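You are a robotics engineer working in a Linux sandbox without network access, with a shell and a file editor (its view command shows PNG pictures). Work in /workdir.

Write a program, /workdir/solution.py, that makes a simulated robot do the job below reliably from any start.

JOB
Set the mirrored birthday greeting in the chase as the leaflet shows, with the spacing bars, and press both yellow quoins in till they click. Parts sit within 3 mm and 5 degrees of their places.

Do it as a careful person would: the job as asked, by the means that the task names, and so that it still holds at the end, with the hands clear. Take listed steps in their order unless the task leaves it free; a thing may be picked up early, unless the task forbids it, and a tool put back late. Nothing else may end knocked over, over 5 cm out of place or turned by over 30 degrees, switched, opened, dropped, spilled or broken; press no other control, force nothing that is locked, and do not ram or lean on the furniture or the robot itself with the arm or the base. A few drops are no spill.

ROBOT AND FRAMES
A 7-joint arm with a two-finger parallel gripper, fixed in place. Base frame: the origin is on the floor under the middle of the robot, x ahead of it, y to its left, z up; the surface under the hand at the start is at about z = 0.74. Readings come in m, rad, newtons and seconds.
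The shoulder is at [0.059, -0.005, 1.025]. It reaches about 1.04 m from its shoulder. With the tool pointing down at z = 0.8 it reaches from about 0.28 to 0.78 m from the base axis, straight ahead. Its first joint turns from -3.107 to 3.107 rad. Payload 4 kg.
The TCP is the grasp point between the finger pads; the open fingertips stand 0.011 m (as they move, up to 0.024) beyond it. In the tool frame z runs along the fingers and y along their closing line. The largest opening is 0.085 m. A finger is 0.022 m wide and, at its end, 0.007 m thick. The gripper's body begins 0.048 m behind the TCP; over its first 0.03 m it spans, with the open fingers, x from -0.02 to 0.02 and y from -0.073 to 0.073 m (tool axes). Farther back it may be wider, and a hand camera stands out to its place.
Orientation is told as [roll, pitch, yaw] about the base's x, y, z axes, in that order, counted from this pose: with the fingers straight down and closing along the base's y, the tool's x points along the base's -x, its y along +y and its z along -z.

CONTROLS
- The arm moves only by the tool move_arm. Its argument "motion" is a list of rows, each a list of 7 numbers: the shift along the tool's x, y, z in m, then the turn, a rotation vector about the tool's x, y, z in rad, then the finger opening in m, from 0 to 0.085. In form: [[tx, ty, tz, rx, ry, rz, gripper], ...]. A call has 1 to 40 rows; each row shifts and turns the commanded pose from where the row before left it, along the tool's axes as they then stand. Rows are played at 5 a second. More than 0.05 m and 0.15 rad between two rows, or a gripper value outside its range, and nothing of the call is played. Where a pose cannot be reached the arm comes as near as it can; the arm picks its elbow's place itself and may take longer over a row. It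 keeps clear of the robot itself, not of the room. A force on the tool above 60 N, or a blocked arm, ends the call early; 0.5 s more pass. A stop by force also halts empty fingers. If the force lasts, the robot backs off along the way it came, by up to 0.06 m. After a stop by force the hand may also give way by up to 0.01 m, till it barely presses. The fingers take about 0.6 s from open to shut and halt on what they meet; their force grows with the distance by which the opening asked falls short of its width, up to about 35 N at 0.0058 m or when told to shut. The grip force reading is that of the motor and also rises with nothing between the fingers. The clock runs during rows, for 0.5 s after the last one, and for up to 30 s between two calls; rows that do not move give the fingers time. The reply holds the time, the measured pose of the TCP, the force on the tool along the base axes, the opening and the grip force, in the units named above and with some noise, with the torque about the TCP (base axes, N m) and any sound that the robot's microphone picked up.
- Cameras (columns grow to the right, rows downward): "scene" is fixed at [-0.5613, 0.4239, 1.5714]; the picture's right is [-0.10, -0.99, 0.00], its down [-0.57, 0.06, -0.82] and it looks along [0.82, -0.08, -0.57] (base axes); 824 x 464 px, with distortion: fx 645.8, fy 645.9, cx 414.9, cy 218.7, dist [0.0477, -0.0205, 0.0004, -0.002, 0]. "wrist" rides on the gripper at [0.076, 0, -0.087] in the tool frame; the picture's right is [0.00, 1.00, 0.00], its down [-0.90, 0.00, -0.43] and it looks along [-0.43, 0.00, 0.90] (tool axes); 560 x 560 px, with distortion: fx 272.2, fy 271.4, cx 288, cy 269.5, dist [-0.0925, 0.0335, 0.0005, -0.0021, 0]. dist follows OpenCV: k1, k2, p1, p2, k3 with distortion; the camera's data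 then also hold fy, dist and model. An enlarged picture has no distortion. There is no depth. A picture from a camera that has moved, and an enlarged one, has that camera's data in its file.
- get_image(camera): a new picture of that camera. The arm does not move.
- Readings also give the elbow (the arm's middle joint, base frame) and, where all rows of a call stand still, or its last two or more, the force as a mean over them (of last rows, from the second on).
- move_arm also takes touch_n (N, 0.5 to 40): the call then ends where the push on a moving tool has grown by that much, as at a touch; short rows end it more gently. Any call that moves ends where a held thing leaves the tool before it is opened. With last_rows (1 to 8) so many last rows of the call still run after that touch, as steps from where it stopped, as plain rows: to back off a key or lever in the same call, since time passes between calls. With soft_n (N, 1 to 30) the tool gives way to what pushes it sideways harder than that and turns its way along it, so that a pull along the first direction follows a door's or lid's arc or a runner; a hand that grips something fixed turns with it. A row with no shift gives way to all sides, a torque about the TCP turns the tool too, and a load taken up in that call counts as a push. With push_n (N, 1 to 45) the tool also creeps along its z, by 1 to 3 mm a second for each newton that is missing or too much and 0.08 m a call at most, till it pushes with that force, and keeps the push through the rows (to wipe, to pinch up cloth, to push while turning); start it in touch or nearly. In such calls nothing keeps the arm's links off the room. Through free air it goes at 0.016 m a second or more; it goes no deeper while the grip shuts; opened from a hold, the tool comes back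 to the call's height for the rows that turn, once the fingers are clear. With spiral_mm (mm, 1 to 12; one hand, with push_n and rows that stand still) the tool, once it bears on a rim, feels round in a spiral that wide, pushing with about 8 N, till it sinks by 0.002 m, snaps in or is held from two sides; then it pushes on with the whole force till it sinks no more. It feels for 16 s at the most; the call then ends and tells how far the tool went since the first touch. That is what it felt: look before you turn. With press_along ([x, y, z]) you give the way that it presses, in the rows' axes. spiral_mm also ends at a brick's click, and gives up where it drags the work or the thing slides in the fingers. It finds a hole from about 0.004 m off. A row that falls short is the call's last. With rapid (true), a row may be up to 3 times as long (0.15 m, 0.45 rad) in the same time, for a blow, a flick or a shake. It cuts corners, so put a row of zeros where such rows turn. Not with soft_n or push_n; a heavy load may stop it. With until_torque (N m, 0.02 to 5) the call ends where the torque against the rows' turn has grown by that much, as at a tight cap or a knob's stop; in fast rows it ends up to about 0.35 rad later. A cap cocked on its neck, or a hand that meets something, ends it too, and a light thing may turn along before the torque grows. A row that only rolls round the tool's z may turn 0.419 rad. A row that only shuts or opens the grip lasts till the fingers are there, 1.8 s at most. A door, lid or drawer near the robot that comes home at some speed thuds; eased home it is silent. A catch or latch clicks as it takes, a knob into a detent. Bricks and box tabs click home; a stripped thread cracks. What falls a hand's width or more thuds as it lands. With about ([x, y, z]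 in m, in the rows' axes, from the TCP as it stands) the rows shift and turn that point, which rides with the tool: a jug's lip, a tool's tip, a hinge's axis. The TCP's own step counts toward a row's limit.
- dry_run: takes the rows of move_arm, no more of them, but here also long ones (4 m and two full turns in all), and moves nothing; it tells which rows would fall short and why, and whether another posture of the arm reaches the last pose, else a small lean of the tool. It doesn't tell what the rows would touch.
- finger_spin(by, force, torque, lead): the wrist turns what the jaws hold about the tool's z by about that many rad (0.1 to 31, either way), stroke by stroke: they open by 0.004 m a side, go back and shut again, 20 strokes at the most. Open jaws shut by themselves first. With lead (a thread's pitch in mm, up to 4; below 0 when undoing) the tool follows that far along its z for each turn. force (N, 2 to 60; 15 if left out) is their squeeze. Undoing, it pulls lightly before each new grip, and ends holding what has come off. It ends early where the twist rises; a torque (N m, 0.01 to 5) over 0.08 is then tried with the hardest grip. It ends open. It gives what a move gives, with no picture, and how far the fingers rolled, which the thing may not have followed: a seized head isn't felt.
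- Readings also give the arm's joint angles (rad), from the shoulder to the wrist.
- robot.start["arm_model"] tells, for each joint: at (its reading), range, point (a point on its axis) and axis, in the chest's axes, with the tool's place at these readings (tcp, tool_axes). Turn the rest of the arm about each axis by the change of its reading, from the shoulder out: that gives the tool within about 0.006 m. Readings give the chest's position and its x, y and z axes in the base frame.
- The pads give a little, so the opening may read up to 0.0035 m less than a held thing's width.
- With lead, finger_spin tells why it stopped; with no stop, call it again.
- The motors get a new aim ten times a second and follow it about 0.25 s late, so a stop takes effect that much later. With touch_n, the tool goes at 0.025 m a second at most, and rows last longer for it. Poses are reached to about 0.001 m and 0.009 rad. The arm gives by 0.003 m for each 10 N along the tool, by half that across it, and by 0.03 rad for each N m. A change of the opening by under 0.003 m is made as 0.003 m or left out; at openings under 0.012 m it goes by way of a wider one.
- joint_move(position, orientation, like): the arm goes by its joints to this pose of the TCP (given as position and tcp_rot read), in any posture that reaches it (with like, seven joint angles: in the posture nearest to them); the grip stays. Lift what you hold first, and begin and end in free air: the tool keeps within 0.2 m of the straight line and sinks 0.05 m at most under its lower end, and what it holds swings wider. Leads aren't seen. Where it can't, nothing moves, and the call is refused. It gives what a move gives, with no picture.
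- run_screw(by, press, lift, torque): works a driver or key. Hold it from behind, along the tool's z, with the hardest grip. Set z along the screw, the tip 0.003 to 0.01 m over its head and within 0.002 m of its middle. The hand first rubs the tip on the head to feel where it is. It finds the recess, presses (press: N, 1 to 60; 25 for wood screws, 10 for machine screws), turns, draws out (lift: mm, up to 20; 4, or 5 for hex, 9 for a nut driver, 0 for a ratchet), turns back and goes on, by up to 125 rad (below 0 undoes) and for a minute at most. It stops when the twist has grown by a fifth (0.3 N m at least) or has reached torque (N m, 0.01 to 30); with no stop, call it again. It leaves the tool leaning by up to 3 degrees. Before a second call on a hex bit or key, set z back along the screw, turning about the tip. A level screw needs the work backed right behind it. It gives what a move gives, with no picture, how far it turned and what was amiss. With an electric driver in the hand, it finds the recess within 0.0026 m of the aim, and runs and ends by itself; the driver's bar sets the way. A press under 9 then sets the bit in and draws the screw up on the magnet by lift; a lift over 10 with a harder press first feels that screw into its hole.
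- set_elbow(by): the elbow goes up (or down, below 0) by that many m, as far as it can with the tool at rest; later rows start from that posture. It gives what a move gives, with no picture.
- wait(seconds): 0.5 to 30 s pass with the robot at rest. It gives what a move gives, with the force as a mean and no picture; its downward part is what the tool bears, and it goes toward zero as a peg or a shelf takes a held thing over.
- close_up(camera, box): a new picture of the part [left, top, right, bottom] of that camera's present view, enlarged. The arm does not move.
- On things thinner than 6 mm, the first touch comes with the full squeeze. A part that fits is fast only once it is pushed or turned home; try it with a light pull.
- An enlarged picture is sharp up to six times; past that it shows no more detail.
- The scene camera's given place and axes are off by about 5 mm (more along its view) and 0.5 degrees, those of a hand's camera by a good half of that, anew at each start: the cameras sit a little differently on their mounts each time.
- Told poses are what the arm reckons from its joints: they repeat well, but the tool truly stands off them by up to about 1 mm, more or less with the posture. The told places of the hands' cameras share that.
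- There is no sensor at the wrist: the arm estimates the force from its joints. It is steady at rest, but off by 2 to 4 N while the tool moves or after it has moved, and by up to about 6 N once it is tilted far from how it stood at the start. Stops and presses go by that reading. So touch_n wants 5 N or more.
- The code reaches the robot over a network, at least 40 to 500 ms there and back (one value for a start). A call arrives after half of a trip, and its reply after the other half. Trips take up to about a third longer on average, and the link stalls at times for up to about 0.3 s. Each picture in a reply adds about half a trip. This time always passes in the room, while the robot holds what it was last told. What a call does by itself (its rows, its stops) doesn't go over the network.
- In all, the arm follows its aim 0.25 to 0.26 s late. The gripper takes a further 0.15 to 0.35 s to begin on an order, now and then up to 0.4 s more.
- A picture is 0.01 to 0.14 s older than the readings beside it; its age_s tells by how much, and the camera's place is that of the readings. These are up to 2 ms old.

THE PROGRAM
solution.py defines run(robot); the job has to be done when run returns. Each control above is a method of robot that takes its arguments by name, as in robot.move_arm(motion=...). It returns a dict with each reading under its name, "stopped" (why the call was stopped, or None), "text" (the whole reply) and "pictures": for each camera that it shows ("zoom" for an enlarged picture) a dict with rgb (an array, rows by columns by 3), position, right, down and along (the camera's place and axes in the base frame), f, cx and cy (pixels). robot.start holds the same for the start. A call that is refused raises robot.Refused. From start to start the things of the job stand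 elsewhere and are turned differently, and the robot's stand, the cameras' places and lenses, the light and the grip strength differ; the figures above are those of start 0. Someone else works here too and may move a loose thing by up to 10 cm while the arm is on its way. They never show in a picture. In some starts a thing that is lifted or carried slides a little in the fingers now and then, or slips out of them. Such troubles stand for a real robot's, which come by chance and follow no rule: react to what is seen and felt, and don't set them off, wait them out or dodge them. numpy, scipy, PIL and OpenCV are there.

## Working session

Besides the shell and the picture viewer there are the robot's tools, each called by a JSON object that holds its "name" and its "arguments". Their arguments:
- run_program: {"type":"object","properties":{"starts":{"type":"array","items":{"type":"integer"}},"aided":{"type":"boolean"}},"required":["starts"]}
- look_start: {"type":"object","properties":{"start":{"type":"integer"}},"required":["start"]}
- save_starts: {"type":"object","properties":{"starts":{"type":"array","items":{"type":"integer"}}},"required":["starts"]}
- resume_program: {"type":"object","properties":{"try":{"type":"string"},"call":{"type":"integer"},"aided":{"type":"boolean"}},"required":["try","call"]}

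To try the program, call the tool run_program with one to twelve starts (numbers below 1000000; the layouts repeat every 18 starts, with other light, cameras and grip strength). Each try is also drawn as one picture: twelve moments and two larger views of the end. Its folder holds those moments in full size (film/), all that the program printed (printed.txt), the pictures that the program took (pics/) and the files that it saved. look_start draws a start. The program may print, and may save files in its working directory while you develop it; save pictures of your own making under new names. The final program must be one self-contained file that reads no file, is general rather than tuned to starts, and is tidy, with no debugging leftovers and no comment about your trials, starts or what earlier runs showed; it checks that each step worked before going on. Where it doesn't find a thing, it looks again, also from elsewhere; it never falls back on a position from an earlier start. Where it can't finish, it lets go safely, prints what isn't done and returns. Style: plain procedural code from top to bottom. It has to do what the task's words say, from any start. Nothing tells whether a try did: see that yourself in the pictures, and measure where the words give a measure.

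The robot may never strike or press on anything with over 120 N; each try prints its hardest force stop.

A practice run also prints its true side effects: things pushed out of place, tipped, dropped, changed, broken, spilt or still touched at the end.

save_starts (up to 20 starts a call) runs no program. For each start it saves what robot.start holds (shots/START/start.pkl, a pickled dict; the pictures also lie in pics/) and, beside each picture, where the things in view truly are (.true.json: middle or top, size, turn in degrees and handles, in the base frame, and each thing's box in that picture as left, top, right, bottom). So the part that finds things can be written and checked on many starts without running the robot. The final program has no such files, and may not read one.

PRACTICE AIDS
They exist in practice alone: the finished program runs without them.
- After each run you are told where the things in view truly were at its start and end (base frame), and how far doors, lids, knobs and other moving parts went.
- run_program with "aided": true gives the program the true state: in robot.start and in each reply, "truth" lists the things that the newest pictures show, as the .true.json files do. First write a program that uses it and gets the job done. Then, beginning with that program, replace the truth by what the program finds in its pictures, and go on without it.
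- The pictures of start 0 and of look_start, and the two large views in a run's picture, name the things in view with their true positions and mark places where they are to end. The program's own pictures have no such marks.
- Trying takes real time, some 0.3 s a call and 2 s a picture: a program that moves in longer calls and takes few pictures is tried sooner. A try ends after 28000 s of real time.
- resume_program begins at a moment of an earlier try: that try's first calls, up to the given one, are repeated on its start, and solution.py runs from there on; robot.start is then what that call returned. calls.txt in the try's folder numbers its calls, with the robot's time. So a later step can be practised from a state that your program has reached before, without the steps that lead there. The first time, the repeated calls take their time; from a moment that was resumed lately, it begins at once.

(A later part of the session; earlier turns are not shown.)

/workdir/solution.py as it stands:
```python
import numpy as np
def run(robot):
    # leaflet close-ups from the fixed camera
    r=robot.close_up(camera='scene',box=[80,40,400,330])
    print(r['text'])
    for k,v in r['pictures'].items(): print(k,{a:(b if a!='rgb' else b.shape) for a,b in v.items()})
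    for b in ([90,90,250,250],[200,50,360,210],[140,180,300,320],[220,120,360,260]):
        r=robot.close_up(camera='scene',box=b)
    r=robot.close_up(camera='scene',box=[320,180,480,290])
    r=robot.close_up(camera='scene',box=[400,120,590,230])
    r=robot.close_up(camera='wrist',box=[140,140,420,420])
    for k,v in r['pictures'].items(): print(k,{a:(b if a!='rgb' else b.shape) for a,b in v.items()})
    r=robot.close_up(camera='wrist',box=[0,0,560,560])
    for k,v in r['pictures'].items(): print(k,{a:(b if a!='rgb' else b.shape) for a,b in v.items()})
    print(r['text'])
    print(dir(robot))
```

```bash
cd /workdir; ls -R runs/003_start3; cat runs/003_start3/calls.txt; cat runs/003_start3/printed.txt
```

```text
runs/003_start3:
calls.txt
film
film.png
pics
printed.txt
solution.py

runs/003_start3/film:
00_0s.png
01_0s.png
02_0s.png
03_0s.png
04_0s.png
05_0s.png
06_4s.png
07_4s.png
08_4s.png
09_4s.png
10_4s.png
11_4s.png

runs/003_start3/pics:
000_scene.json
000_scene.png
000_wrist.json
000_wrist.png
001_zoom.json
001_zoom.png
002_zoom.json
002_zoom.png
003_zoom.json
003_zoom.png
004_zoom.json
004_zoom.png
005_zoom.json
005_zoom.png
006_zoom.json
006_zoom.png
007_zoom.json
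007_zoom.png
008_zoom.json
008_zoom.png
009_zoom.json
009_zoom.png
1 0.2 s close_up
2 0.6 s close_up
3 1.2 s close_up
4 1.6 s close_up
5 2.1 s close_up
6 2.7 s close_up
7 3.1 s close_up
8 3.7 s close_up
9 4.2 s close_up
1.59 times; it has an f, cx and cy of its own
zoom {'position': array([-0.4033,  0.6025,  1.4203]), 'right': array([-0.2792, -0.9602,  0.    ]), 'down': array([-0.5699,  0.1657, -0.8048]), 'along': array([ 0.7728, -0.2247, -0.5935]), 'f': 909.3, 'cx': 685.6, 'cy': 283.1, 'age_s': 0.121, 'rgb': (460, 824, 3)}
zoom {'position': array([0.3406, 0.1723, 1.1265]), 'right': array([ 1.e-04,  1.e+00, -6.e-04]), 'down': array([9.028e-01, 2.000e-04, 4.301e-01]), 'along': array([ 4.301e-01, -7.000e-04, -9.028e-01]), 'f': 519.5, 'cx': 294.9, 'cy': 258.4, 'age_s': 0.048, 'rgb': (560, 560, 3)}
zoom {'position': array([0.3406, 0.1723, 1.1265]), 'right': array([ 1.e-04,  1.e+00, -6.e-04]), 'down': array([9.028e-01, 1.000e-04, 4.301e-01]), 'along': array([ 4.301e-01, -7.000e-04, -9.028e-01]), 'f': 254.4, 'cx': 286.0, 'cy': 269.6, 'age_s': 0.05, 'rgb': (560, 560, 3)}
0.93 times; it has an f, cx and cy of its own
['Refused', '__class__', '__copy__', '__deepcopy__', '__delattr__', '__dict__', '__dir__', '__doc__', '__eq__', '__firstlineno__', '__format__', '__ge__', '__getattr__', '__getattribute__', '__getstate__', '__gt__', '__hash__', '__init__', '__init_subclass__', '__le__', '__lt__', '__module__', '__ne__', '__new__', '__reduce__', '__reduce_ex__', '__repr__', '__setattr__', '__sizeof__', '__static_attributes__', '__str__', '__subclasshook__', '__weakref__', '_answer', '_n', 'start']
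```

View /workdir/runs/003_start3/film.png

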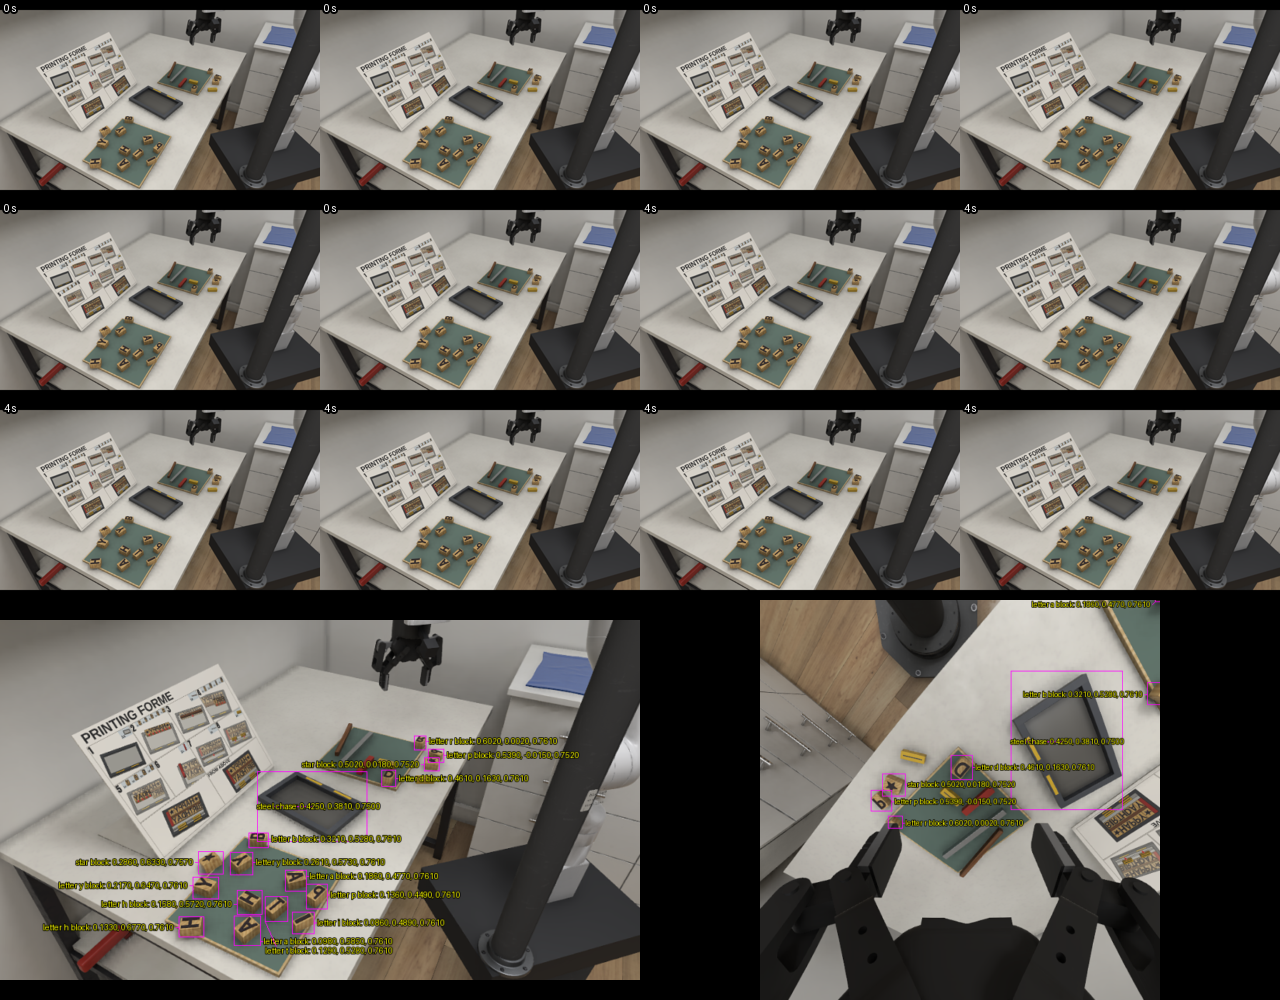

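View /workdir/runs/003_start3/pics/001_zoom.png

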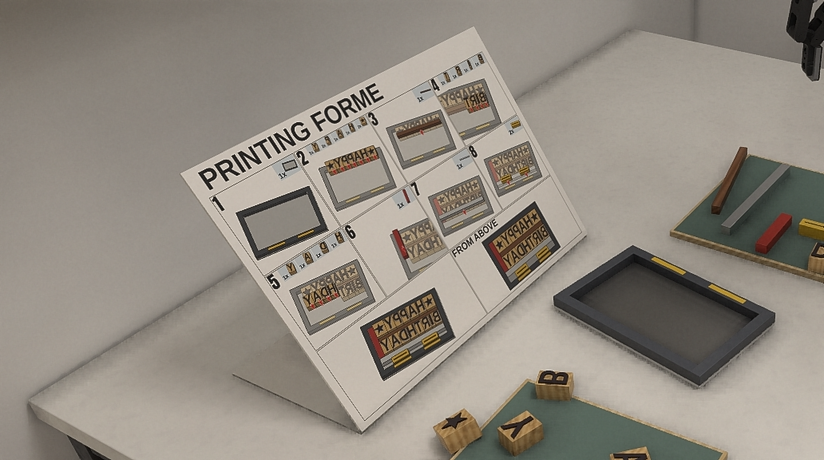

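```bash
cd /workdir; python3 - <<'E'
import cv2,numpy as np
ims=[cv2.imread(f'runs/003_start3/pics/00{i}_zoom.png') for i in range(2,8)]
print([i.shape for i in ims])
ims=[cv2.resize(i,(824,464)) for i in ims]
cv2.imwrite(f'v/a.png',np.vstack([np.hstack(ims[j:j+2]) for j in (0,2,4)]))
E
```

```text
[(460, 824, 3), (460, 824, 3), (460, 824, 3), (460, 824, 3), (460, 824, 3), (460, 824, 3)]
```

View /workdir/v/a.png

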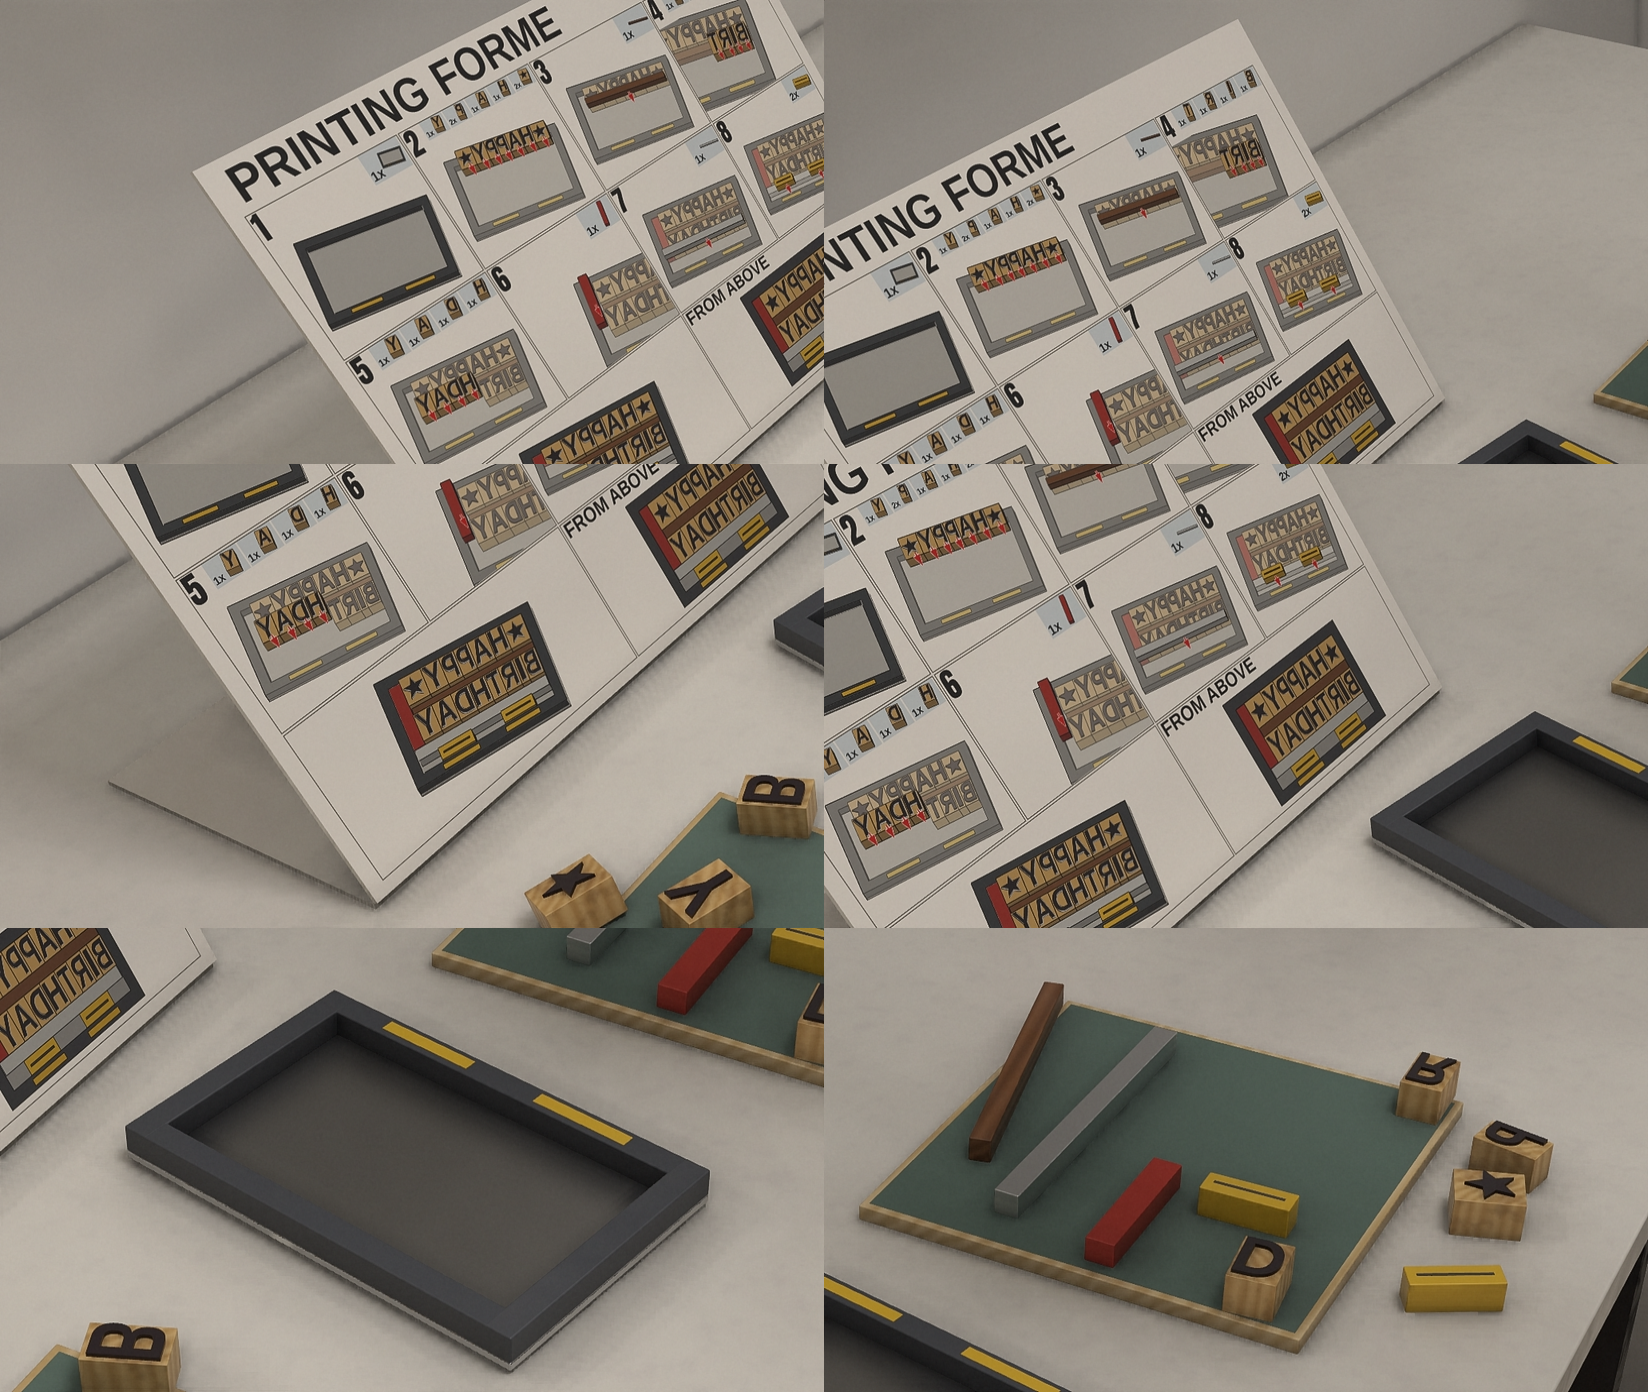

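```bash
cd /workdir; mkdir -p dev; cat > dev/base.py <<'E'
import numpy as np, cv2, pickle
from scipy.spatial.transform import Rotation as Rot
R0=np.diag([-1.,1,-1])
def rv(v): return Rot.from_rotvec(v).as_matrix()
def logR(R): return Rot.from_matrix(R).as_rotvec()
def Rz(a): return rv([0,0,a])
def pose_of(r): return np.array(r['position']), Rot.from_euler('xyz',r['tcp_rot']).as_matrix()@R0
def rows_between(p0,Ra,p1,Rb,g,step=0.04,turn=0.14):
    w=logR(Ra.T@Rb); n=max(1,int(np.ceil(max(np.linalg.norm(p1-p0)/step,np.linalg.norm(w)/turn))))
    out=[];R=Ra
    for i in range(n):
        out.append([*(R.T@(p1-p0)/n),*(w/n),g]); R=R@rv(w/n)
    return [[float(x) for x in r] for r in out]
S={}
def go(robot,p,R,g=0.085,step=0.04,**k):
    p=np.array(p,float)
    p0,Ra=pose_of(S['r'])
    rows=rows_between(p0,Ra,p,R,g,step)
    for i in range(0,len(rows),40):
        S['r']=robot.move_arm(motion=rows[i:i+40],**k)
    q,Q=pose_of(S['r'])
    print('go err mm',np.round((q-p)*1e3,1),'rad',np.round(logR(Q@R.T),4),S['r']['stopped'],S['r']['time_s'],S['r']['joint angles'])
    return S['r']
CAM_T=np.array([0.076,0,-0.087]); 
a=np.arctan2(0.4302,0.9027)
CAM_R=np.array([[0,1,0],[-np.cos(a),0,-np.sin(a)],[-np.sin(a),0,np.cos(a)]]).T
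def zoom_at(robot,P,half,cam):
    # box about the world point P
    p,R=pose_of(S['r']); c=(R@CAM_R).T@(np.array(P)-p-R@CAM_T)
    K=np.array([[cam['f'],0,cam['cx']],[0,cam['fy'],cam['cy']],[0,0,1]])
    u=cv2.projectPoints(c[None],np.zeros(3),np.zeros(3),K,cam['dist'])[0].ravel()
    u=np.clip(u,half,560-half)
    return robot.close_up(camera='wrist',box=[int(u[0]-half),int(u[1]-half),int(u[0]+half),int(u[1]+half)])
E
cat dev/base.py > solution.py; cat >> solution.py <<'E'
def run(robot):
    S['r']=robot.start; cam=robot.start['pictures']['wrist']
    print(robot.start.get('truth'))
    r=go(robot,[0.40,0.30,1.0],Rz(0.8)@R0)
    print(r['text']); print(r.keys(), r['pictures'].keys())
    r=go(robot,[0.46,0.39,0.98],Rz(0.8)@rv([0,-0.4,0])@R0)
    robot.get_image(camera='wrist')
    for b in ([140,60,420,340],[140,140,280,280],[280,140,420,280],[210,180,350,320],[140,240,280,380],[280,240,420,380]):
        robot.close_up(camera='wrist',box=b)
    print(robot.dry_run(motion=[[0,0,-0.05,0,0,0,0.085]]))
    print(robot.dry_run(motion=[[-0.6,0,0,0,0,0,0.085]]))
E
```

```text
(no output)
```

{"name": "run_program", "arguments": {"starts": [3], "aided": true}}

```text
start 3: the program ran to its end; ended at 7 s after 11 calls; force stops 0; side effects: none; picture: runs/004_start3/film.png
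truly, at the start (base frame, m): steel chase middle [0.425, 0.381, 0.75], turned 34.0 degrees; star block middle [0.502, 0.018, 0.752], turned -26.0 degrees; letter h block middle [0.158, 0.572, 0.761], turned -48.0 degrees; letter a block middle [0.098, 0.585, 0.761], turned 29.0 degrees; letter p block middle [0.136, 0.449, 0.761], turned -145.0 degrees; letter p block middle [0.539, -0.015, 0.752], turned -56.0 degrees; letter y block middle [0.261, 0.573, 0.761], turned 28.0 degrees; star block middle [0.286, 0.633, 0.757], turned 19.0 degrees; letter b block middle [0.321, 0.528, 0.761], turned 158.0 degrees; letter i block middle [0.086, 0.489, 0.761], turned 15.0 degrees; letter r block middle [0.602, 0.002, 0.761], turned 46.0 degrees; letter t block middle [0.129, 0.528, 0.761], turned -148.0 degrees; letter h block middle [0.133, 0.677, 0.761], turned -11.0 degrees; letter d block middle [0.461, 0.163, 0.761], turned 51.0 degrees; letter a block middle [0.186, 0.477, 0.761], turned -180.0 degrees; letter y block middle [0.217, 0.647, 0.761], turned -39.0 degrees
truly, at the end (base frame, m): steel chase middle [0.425, 0.381, 0.75], turned 34.0 degrees; star block middle [0.502, 0.018, 0.752], turned -26.0 degrees; letter h block middle [0.158, 0.572, 0.761], turned -48.0 degrees; letter a block middle [0.098, 0.585, 0.761], turned 29.0 degrees; letter p block middle [0.136, 0.449, 0.761], turned -145.0 degrees; letter p block middle [0.539, -0.015, 0.752], turned -56.0 degrees; letter y block middle [0.261, 0.573, 0.761], turned 28.0 degrees; star block middle [0.286, 0.633, 0.757], turned 19.0 degrees; letter b block middle [0.321, 0.528, 0.761], turned 158.0 degrees; letter i block middle [0.086, 0.489, 0.761], turned 15.0 degrees; letter r block middle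 [0.602, 0.002, 0.761], turned 46.0 degrees; letter t block middle [0.129, 0.528, 0.761], turned -148.0 degrees; letter h block middle [0.133, 0.677, 0.761], turned -11.0 degrees; letter d block middle [0.461, 0.163, 0.761], turned 51.0 degrees; letter a block middle [0.186, 0.477, 0.761], turned -180.0 degrees; letter y block middle [0.217, 0.647, 0.761], turned -39.0 degrees
t': 'row 1 (row 1: joint 7 at its end (1 is at the shoulder); short by 0.368 m and 0.0 rad; no clear posture reaches the last pose from here)', 'truth': [{'name': 'steel chase', 'centre': [0.425, 0.381, 0.75], 'size': [0.225, 0.143, 0.02], 'yaw': 34.0, 'tilt': 0, 'foot_top_z': [0.74, 0.76]}, {'name': 'star block', 'centre': [0.502, 0.018, 0.752], 'size': [0.03, 0.036, 0.023], 'yaw': -26.0, 'tilt': 0, 'foot_top_z': [0.74, 0.763]}, {'name': 'letter h block', 'centre': [0.158, 0.572, 0.761], 'size': [0.024, 0.036, 0.023], 'yaw': -48.0, 'tilt': 0, 'foot_top_z': [0.749, 0.772]}, {'name': 'letter a block', 'centre': [0.098, 0.585, 0.761], 'size': [0.027, 0.036, 0.023], 'yaw': 29.0, 'tilt': 0, 'foot_top_z': [0.749, 0.772]}, {'name': 'letter p block', 'centre': [0.136, 0.449, 0.761], 'size': [0.021, 0.036, 0.023], 'yaw': -145.0, 'tilt': 0, 'foot_top_z': [0.749, 0.772]}, {'name': 'letter p block', 'centre': [0.539, -0.015, 0.752], 'size': [0.021, 0.036, 0.023], 'yaw': -56.0, 'tilt': 0, 'foot_top_z': [0.74, 0.763]}, {'name': 'letter y block', 'centre': [0.261, 0.573, 0.761], 'size': [0.026, 0.036, 0.023], 'yaw': 28.0, 'tilt': 0, 'foot_top_z': [0.749, 0.772]}, {'name': 'star block', 'centre': [0.286, 0.633, 0.757], 'size': [0.03, 0.036, 0.023], 'yaw': 19.0, 'tilt': 18, 'foot_top_z': [0.74, 0.775]}, {'name': 'letter b block', 'centre': [0.321, 0.528, 0.761], 'size': [0.022, 0.036, 0.023], 'yaw': 158.0, 'tilt':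 0, 'foot_top_z': [0.749, 0.772]}, {'name': 'letter i block', 'centre': [0.086, 0.489, 0.761], 'size': [0.012, 0.036, 0.023], 'yaw': 15.0, 'tilt': 0, 'foot_top_z': [0.749, 0.772]}, {'name': 'letter r block', 'centre': [0.602, 0.002, 0.761], 'size': [0.023, 0.036, 0.023], 'yaw': 46.0, 'tilt': 0, 'foot_top_z': [0.749, 0.772]}, {'name': 'letter t block', 'centre': [0.129, 0.528, 0.761], 'size': [0.02, 0.036, 0.023], 'yaw': -148.0, 'tilt': 0, 'foot_top_z': [0.749, 0.772]}, {'name': 'letter h block', 'centre': [0.133, 0.677, 0.761], 'size': [0.024, 0.036, 0.023], 'yaw': -11.0, 'tilt': 0, 'foot_top_z': [0.749, 0.772]}, {'name': 'letter d block', 'centre': [0.461, 0.163, 0.761], 'size': [0.025, 0.036, 0.023], 'yaw': 51.0, 'tilt': 0, 'foot_top_z': [0.749, 0.772]}, {'name': 'letter a block', 'centre': [0.186, 0.477, 0.761], 'size': [0.027, 0.036, 0.023], 'yaw': -180.0, 'tilt': 0, 'foot_top_z': [0.749, 0.772]}, {'name': 'letter y block', 'centre': [0.217, 0.647, 0.761], 'size': [0.026, 0.036, 0.023], 'yaw': -39.0, 'tilt': 0, 'foot_top_z': [0.749, 0.772]}], 'pictures': {}}
```

```bash
cd /workdir; cut -c1-700 runs/004_start3/printed.txt; cat runs/004_start3/calls.txt; ls runs/004_start3/pics; cat > dev/mont.py <<'E'
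import cv2,numpy as np,sys
out=sys.argv[1]; cols=int(sys.argv[2]); sz=int(sys.argv[3]); fs=sys.argv[4:]
ims=[]
for f in fs:
    i=cv2.imread(f); k=sz/i.shape[1]; i=cv2.resize(i,None,fx=k,fy=k,interpolation=cv2.INTER_AREA if k<1 else cv2.INTER_CUBIC)
    cv2.putText(i,f.split('/')[-1][:-4],(4,14),0,0.5,(0,255,255),1); ims.append(i)
h=max(i.shape[0] for i in ims)
ims=[np.pad(i,((0,h-i.shape[0]),(0,sz-i.shape[1]),(0,0))) for i in ims]
while len(ims)%cols: ims.append(np.zeros_like(ims[0]))
cv2.imwrite(out,np.vstack([np.hstack(ims[j:j+cols]) for j in range(0,len(ims),cols)]))
E
python3 dev/mont.py v/a.png 3 560 runs/004_start3/pics/00[1-9]*.png
```

```text
[{'name': 'steel chase', 'centre': [0.425, 0.381, 0.75], 'size': [0.225, 0.143, 0.02], 'yaw': 34.0, 'tilt': 0, 'foot_top_z': [0.74, 0.76]}, {'name': 'star block', 'centre': [0.502, 0.018, 0.752], 'size': [0.03, 0.036, 0.023], 'yaw': -26.0, 'tilt': 0, 'foot_top_z': [0.74, 0.763]}, {'name': 'letter h block', 'centre': [0.158, 0.572, 0.761], 'size': [0.024, 0.036, 0.023], 'yaw': -48.0, 'tilt': 0, 'foot_top_z': [0.749, 0.772]}, {'name': 'letter a block', 'centre': [0.098, 0.585, 0.761], 'size': [0.027, 0.036, 0.023], 'yaw': 29.0, 'tilt': 0, 'foot_top_z': [0.749, 0.772]}, {'name': 'letter p block', 'centre': [0.136, 0.449, 0.761], 'size': [0.021, 0.036, 0.023], 'yaw': -145.0, 'tilt': 0, 'foot_top
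go err mm [-0.5  0.6  0.4] rad [-0.0042 -0.0015  0.001 ] None 1.9 [0.201, 0.511, -0.827, 1.506, 0.387, 1.295, 2.873]
time_s: 1.9
position: [0.3995, 0.3006, 1.0004]
tcp_rot: [-0.004, 0.002, 0.801]
ft_force: [-1.4, -0.3, 1.9]
ft_torque: [0.21, -0.35, -0.05]
width: 0.0852
grip_force: 0.0
joint angles: [0.201, 0.511, -0.827, 1.506, 0.387, 1.295, 2.873]
elbow: [0.2591, 0.0331, 1.3942]
joints allow a turn about the tool's z of: [6.283, -0.873]
chest position: [-0.0001, -0.0, 1.0248]
chest axes: [[1.0, 0.0, 0.0001], [0.0, 1.0, 0.0], [-0.0001, 0.0, 1.0]]
dict_keys(['stopped', 'text', 'time_s', 'position', 'tcp_rot', 'ft_force', 'ft_torque', 'width', 'grip_force', 'joint angles', 'elbow', "joints allow a turn about the tool's z of", 'chest position', 'chest axes', 'truth', 'pictures']) dict_keys([])
go err mm [ 0.  -0.1 -0.5] rad [-0.0031  0.0069 -0.0008] None 3.4 [0.248, 0.515, -0.775, 1.641, 0.559, 0.778, 2.719]
{'stopped': None, 'text': 'every row is in reach', 'every row is in reach': '', 'truth': [{'name': 'steel chase', 'centre': [0.425, 0.381, 0.75], 'size': [0.225, 0.143, 0.02], 'yaw': 34.0, 'tilt': 0, 'foot_top_z': [0.74, 0.76]}, {'name': 'star block', 'centre': [0.502, 0.018, 0.752], 'size': [0.03, 0.036, 0.023], 'yaw': -26.0, 'tilt': 0, 'foot_top_z': [0.74, 0.763]}, {'name': 'letter h block', 'centre': [0.158, 0.572, 0.761], 'size': [0.024, 0.036, 0.023], 'yaw': -48.0, 'tilt': 0, 'foot_top_z': [0.749, 0.772]}, {'name': 'letter a block', 'centre': [0.098, 0.585, 0.761], 'size': [0.027, 0.036, 0.023], 'yaw': 29.0, 'tilt': 0, 'foot_top_z': [0.749, 0.772]}, {'name': 'letter p block', 'centre': 
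{'stopped': None, 'text': 'would fall short: row 1 (row 1: joint 7 at its end (1 is at the shoulder); short by 0.368 m and 0.0 rad; no clear posture reaches the last pose from here)', 'would fall short': 'row 1 (row 1: joint 7 at its end (1 is at the shoulder); short by 0.368 m and 0.0 rad; no clear posture reaches the last pose from here)', 'truth': [{'name': 'steel chase', 'centre': [0.425, 0.381, 0.75], 'size': [0.225, 0.143, 0.02], 'yaw': 34.0, 'tilt': 0, 'foot_top_z': [0.74, 0.76]}, {'name': 'star block', 'centre': [0.502, 0.018, 0.752], 'size': [0.03, 0.036, 0.023], 'yaw': -26.0, 'tilt': 0, 'foot_top_z': [0.74, 0.763]}, {'name': 'letter h block', 'centre': [0.158, 0.572, 0.761], 'size'
1 1.9 s move_arm
2 3.4 s move_arm
3 3.6 s get_image
4 4.1 s close_up
5 4.6 s close_up
6 5.0 s close_up
7 5.5 s close_up
8 5.9 s close_up
9 6.4 s close_up
10 6.9 s dry_run
11 7.2 s dry_run
000_scene.json
000_scene.png
000_wrist.json
000_wrist.png
003_wrist.json
003_wrist.png
004_zoom.json
004_zoom.png
005_zoom.json
005_zoom.png
006_zoom.json
006_zoom.png
008_zoom.json
008_zoom.png
009_zoom.json
009_zoom.png
010_zoom.json
010_zoom.png
```

View /workdir/v/a.png

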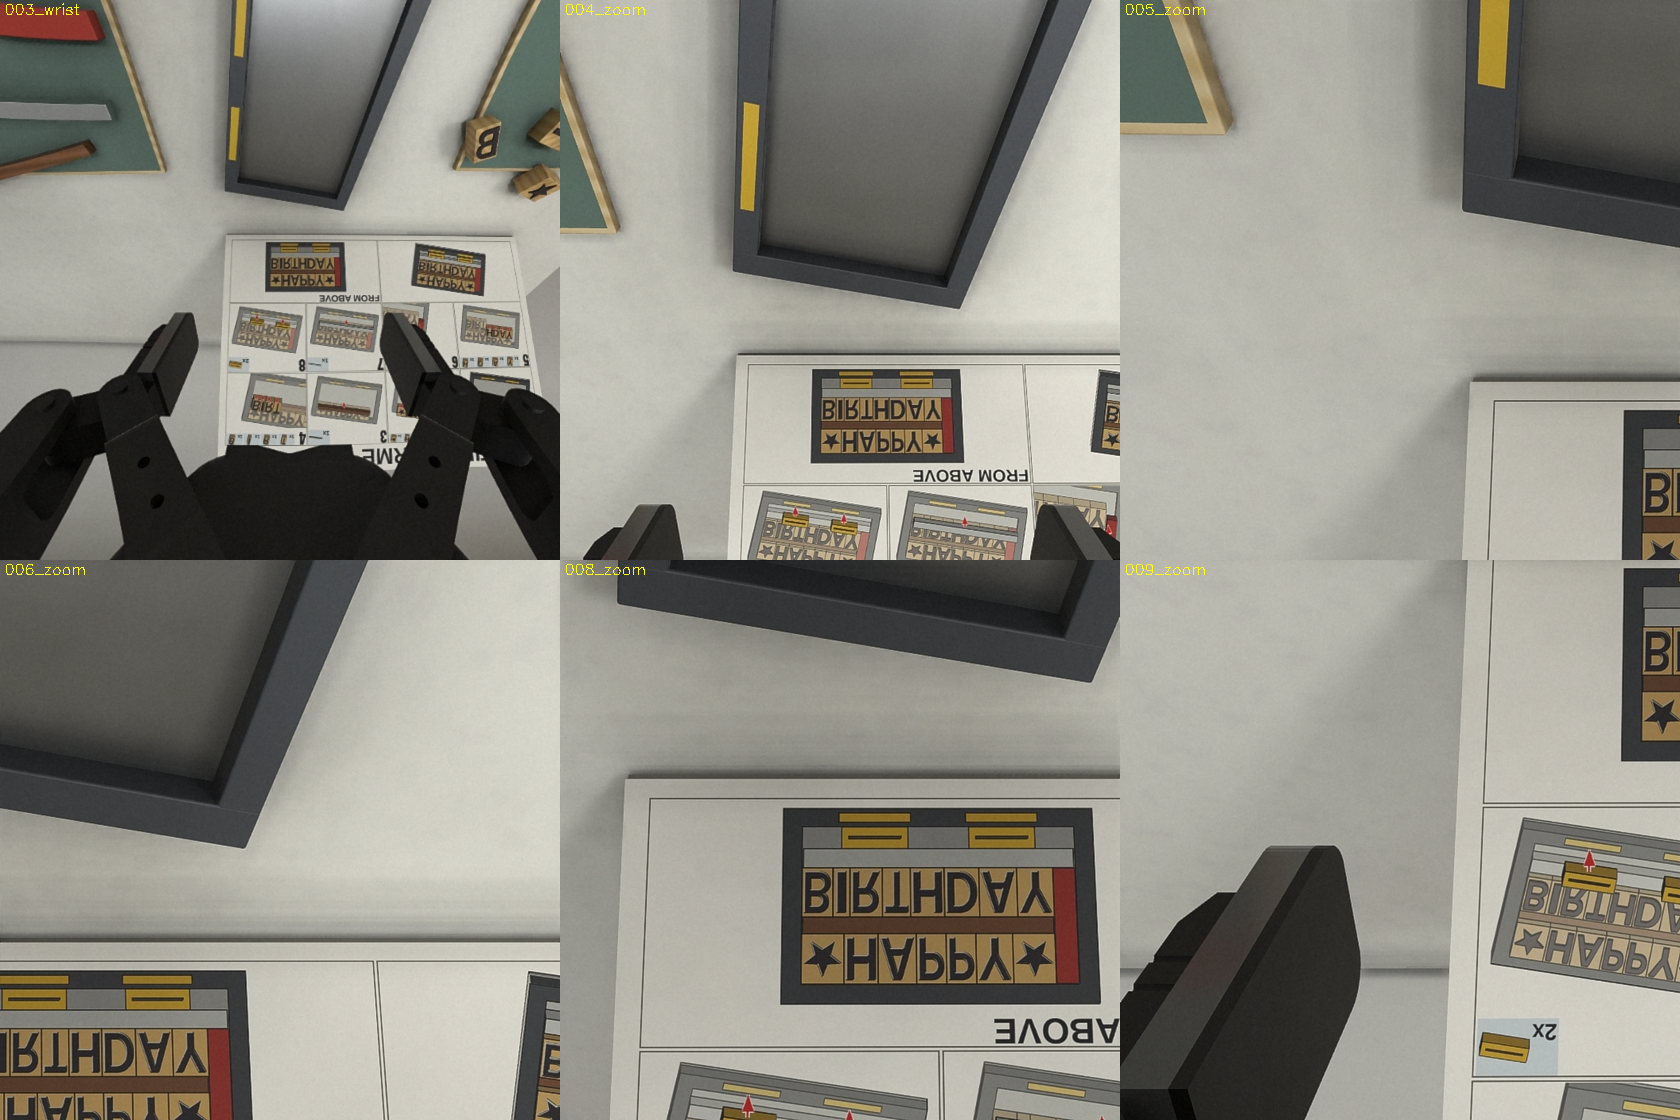

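```bash
cd /workdir; cat dev/base.py > solution.py; cat >> solution.py <<'E'
def view(robot,P,yaw,d,lean):
    # camera looks at P from distance d, leaning by `lean` (0 = straight down)
    R=Rz(yaw)@rv([0,a-lean,0])@R0
    c=np.array(P)-d*(R@CAM_R)[:,2]
    go(robot,c-R@CAM_T,R)
    S['r']=robot.wait(seconds=0.7)
LOG=[]
def snap(robot,tag,half,P=None):
    if P is None: r=robot.close_up(camera='wrist',box=[288-half,270-half,288+half,270+half])
    else: r=zoom_at(robot,P,half,S['cam'])
    LOG.append((tag,r['pictures']['zoom'],{k:v for k,v in S['r'].items() if k not in('truth','pictures')}))
def run(robot):
    S['r']=robot.start; S['cam']=robot.start['pictures']['wrist']
    T=robot.start['truth']
    r=go(robot,[0.40,0.30,1.0],Rz(0.8)@R0)
    R=Rz(0.8)@rv([0,-0.4,0])@R0
    r=go(robot,np.array([0.46,0.39,0.98])+0.10*(R@CAM_R)[:,2],R)
    robot.get_image(camera='wrist')
    robot.close_up(camera='wrist',box=[240,195,390,345])
    robot.close_up(camera='wrist',box=[235,215,329,309])
    robot.close_up(camera='wrist',box=[295,215,389,309])
    go(robot,[0.40,0.30,1.0],Rz(0.8)@R0)
    C=T[0]['centre']
    for yaw,lean in ((0.6,0),(0.6,0.43),(-0.97,0.43),(-2.0,0.43)):
        view(robot,C,yaw,0.30,lean)
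        snap(robot,'chase',120)
        for sx in(-1,1):
            for sy in (-1,1):
                snap(robot,'chase',47,np.array(C)+Rz(np.radians(34))@[sx*0.085,sy*0.05,0.005])
    for t in T[1:]:
        P=np.array(t['centre']); az=np.arctan2(P[1],P[0])
        view(robot,P,az-0.3,0.24,0.1); snap(robot,t['name'],47)
    pickle.dump(LOG,open('log.pkl','wb'))
E
```

```text
(no output)
```

{"name": "run_program", "arguments": {"starts": [3], "aided": true}}

```text
start 3: the program ran to its end; ended at 112 s after 80 calls; force stops 0; side effects: none; picture: runs/005_start3/film.png
truly, at the start (base frame, m): steel chase middle [0.425, 0.381, 0.75], turned 34.0 degrees; star block middle [0.502, 0.018, 0.752], turned -26.0 degrees; letter h block middle [0.158, 0.572, 0.761], turned -48.0 degrees; letter a block middle [0.098, 0.585, 0.761], turned 29.0 degrees; letter p block middle [0.136, 0.449, 0.761], turned -145.0 degrees; letter p block middle [0.539, -0.015, 0.752], turned -56.0 degrees; letter y block middle [0.261, 0.573, 0.761], turned 28.0 degrees; star block middle [0.286, 0.633, 0.757], turned 19.0 degrees; letter b block middle [0.321, 0.528, 0.761], turned 158.0 degrees; letter i block middle [0.086, 0.489, 0.761], turned 15.0 degrees; letter r block middle [0.602, 0.002, 0.761], turned 46.0 degrees; letter t block middle [0.129, 0.528, 0.761], turned -148.0 degrees; letter h block middle [0.133, 0.677, 0.761], turned -11.0 degrees; letter d block middle [0.461, 0.163, 0.761], turned 51.0 degrees; letter a block middle [0.186, 0.477, 0.761], turned -180.0 degrees; letter y block middle [0.217, 0.647, 0.761], turned -39.0 degrees
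truly, at the end (base frame, m): steel chase middle [0.425, 0.381, 0.75], turned 34.0 degrees; star block middle [0.502, 0.018, 0.752], turned -26.0 degrees; letter h block middle [0.158, 0.572, 0.761], turned -48.0 degrees; letter a block middle [0.098, 0.585, 0.761], turned 29.0 degrees; letter p block middle [0.136, 0.449, 0.761], turned -145.0 degrees; letter p block middle [0.539, -0.015, 0.752], turned -56.0 degrees; letter y block middle [0.261, 0.573, 0.761], turned 28.0 degrees; star block middle [0.286, 0.633, 0.757], turned 19.0 degrees; letter b block middle [0.321, 0.528, 0.761], turned 158.0 degrees; letter i block middle [0.086, 0.489, 0.761], turned 15.0 degrees; letter r block middle [0.602, 0.002, 0.761], turned 46.0 degrees; letter t block middle [0.129, 0.528, 0.761], turned -148.0 degrees; letter h block middle [0.133, 0.677, 0.761], turned -11.0 degrees; letter d block middle [0.461, 0.163, 0.761], turned 51.0 degrees; letter a block middle [0.186, 0.477, 0.761], turned -180.0 degrees; letter y block middle [0.217, 0.647, 0.761], turned -39.0 degrees
513, -0.829, 1.506, 0.384, 1.295, 2.876]
go err mm [ 1.6 -0.3  0.7] rad [-0.0001  0.0027 -0.0052] None 4.1 [0.386, 0.733, -0.668, 1.478, 0.684, 0.733, 2.662]
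go err mm [-1.1 -0.9  0.1] rad [ 0.008  -0.0119  0.003 ] None 8.0 [0.187, 0.497, -0.831, 1.529, 0.384, 1.269, 2.876]
go err mm [ 0.5 -0.1 -1.1] rad [-0.0041  0.006  -0.001 ] None 10.0 [0.66, 1.154, -0.546, 0.426, 0.361, 2.051, 2.829]
go err mm [0.4 0.1 0. ] rad [-0.0038  0.0002 -0.003 ] None 15.7 [0.431, 0.602, -0.642, 1.527, 0.375, 1.155, 2.59]
go err mm [-0.6 -0.5  0.4] rad [0.0035 0.0024 0.005 ] None 22.8 [0.742, 0.648, -0.255, 1.328, 0.147, 1.18, 1.173]
go err mm [ 0.2  0.  -0.1] rad [ 0.0012 -0.0005 -0.003 ] None 29.1 [0.845, 0.707, 0.03, 1.19, -0.026, 1.23, 0.323]
go err mm [-1.  -1.   1.2] rad [ 0.0019 -0.0002 -0.0005] None 36.4 [-0.265, 0.803, -0.447, 1.33, 0.192, 1.398, 2.705]
go err mm [-0.7 -0.3 -0.9] rad [-0.0048 -0.007   0.0037] None 42.8 [1.211, 1.194, -0.654, 0.48, 0.442, 1.862, 2.627]
go err mm [0.6 0.3 0.9] rad [ 0.0033  0.0005 -0.0025] None 46.0 [1.326, 1.215, -0.656, 0.417, 0.445, 1.892, 2.641]
go err mm [ 0.1 -0.6  0.2] rad [-0.002  -0.0043  0.004 ] None 49.9 [0.962, 0.883, -0.726, 1.271, 0.358, 1.463, 2.464]
go err mm [-1.5 -1.9 -1.5] rad [ 0.0071  0.0063 -0.0059] None 55.9 [-0.278, 0.878, -0.377, 1.157, 0.164, 1.484, 2.749]
go err mm [ 4.2 -6.7 -2.2] rad [-0.0004  0.0029 -0.0191] None 62.6 [1.141, 1.34, -0.536, 0.068, 0.393, 2.066, 2.745]
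go err mm [-20.7 -66.9   1.9] rad [-0.0004  0.0029 -0.0221] None 65.6 [1.141, 1.34, -0.536, 0.068, 0.393, 2.066, 2.745]
go err mm [-0.5  0.2  0.2] rad [ 0.0004 -0.0033  0.0061] None 68.8 [0.962, 1.22, -0.55, 0.377, 0.367, 1.906, 2.688]
go err mm [-1.  -0.4  0.2] rad [-0.0002  0.0001  0.0043] None 73.2 [1.143, 0.942, -0.677, 1.108, 0.349, 1.541, 2.506]
go err mm [-1.8  0.  -0.7] rad [ 0.0073  0.0012 -0.0027] None 80.6 [-0.171, 1.021, -0.344, 0.799, 0.166, 1.681, 2.773]
go err mm [ 1.7 -1.8 -2.3] rad [-0.0003 -0.002   0.0025] None 87.9 [1.138, 1.038, -0.648, 0.878, 0.368, 1.653, 2.555]
go err mm [ -2.1 -79.7  -2.8] rad [-0.0052 -0.0047 -0.0234] None 92.4 [1.374, 1.344, -0.571, 0.063, 0.435, 2.07, 2.74]
go err mm [-1.1  1.  -2.8] rad [0.0046 0.0015 0.0014] None 99.4 [-0.016, 0.813, -0.611, 1.365, 0.278, 1.4, 2.587]
go err mm [0.5 0.6 0.4] rad [ 0.0017  0.001  -0.0007] None 104.3 [0.913, 0.977, -0.764, 1.084, 0.415, 1.567, 2.471]
go err mm [-10.4 -64.   -0.7] rad [-0.0007  0.0029 -0.0209] None 109.5 [1.237, 1.321, -0.44, 0.105, 0.297, 2.049, 2.742]
```

```bash
cd /workdir; ls runs/005_start3 runs/005_start3/pics | grep -v json | tr '\n' ' '; python3 dev/mont.py v/a.png 2 800 $(ls runs/005_start3/pics/*.png | sed -n 3,6p)
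```

```text
runs/005_start3: calls.txt film film.png log.pkl pics printed.txt solution.py  runs/005_start3/pics: 000_scene.png 000_wrist.png 003_wrist.png 004_zoom.png 005_zoom.png 007_zoom.png 012_zoom.png 013_zoom.png 014_zoom.png 015_zoom.png 016_zoom.png 020_zoom.png 021_zoom.png 022_zoom.png 023_zoom.png 024_zoom.png 028_zoom.png 029_zoom.png 030_zoom.png 031_zoom.png 032_zoom.png 036_zoom.png 037_zoom.png 038_zoom.png 039_zoom.png 040_zoom.png 044_zoom.png 048_zoom.png 051_zoom.png 055_zoom.png 059_zoom.png 063_zoom.png 066_zoom.png 070_zoom.png 074_zoom.png 078_zoom.png 082_zoom.png 086_zoom.png 090_zoom.png 094_zoom.png 097_zoom.png 
```

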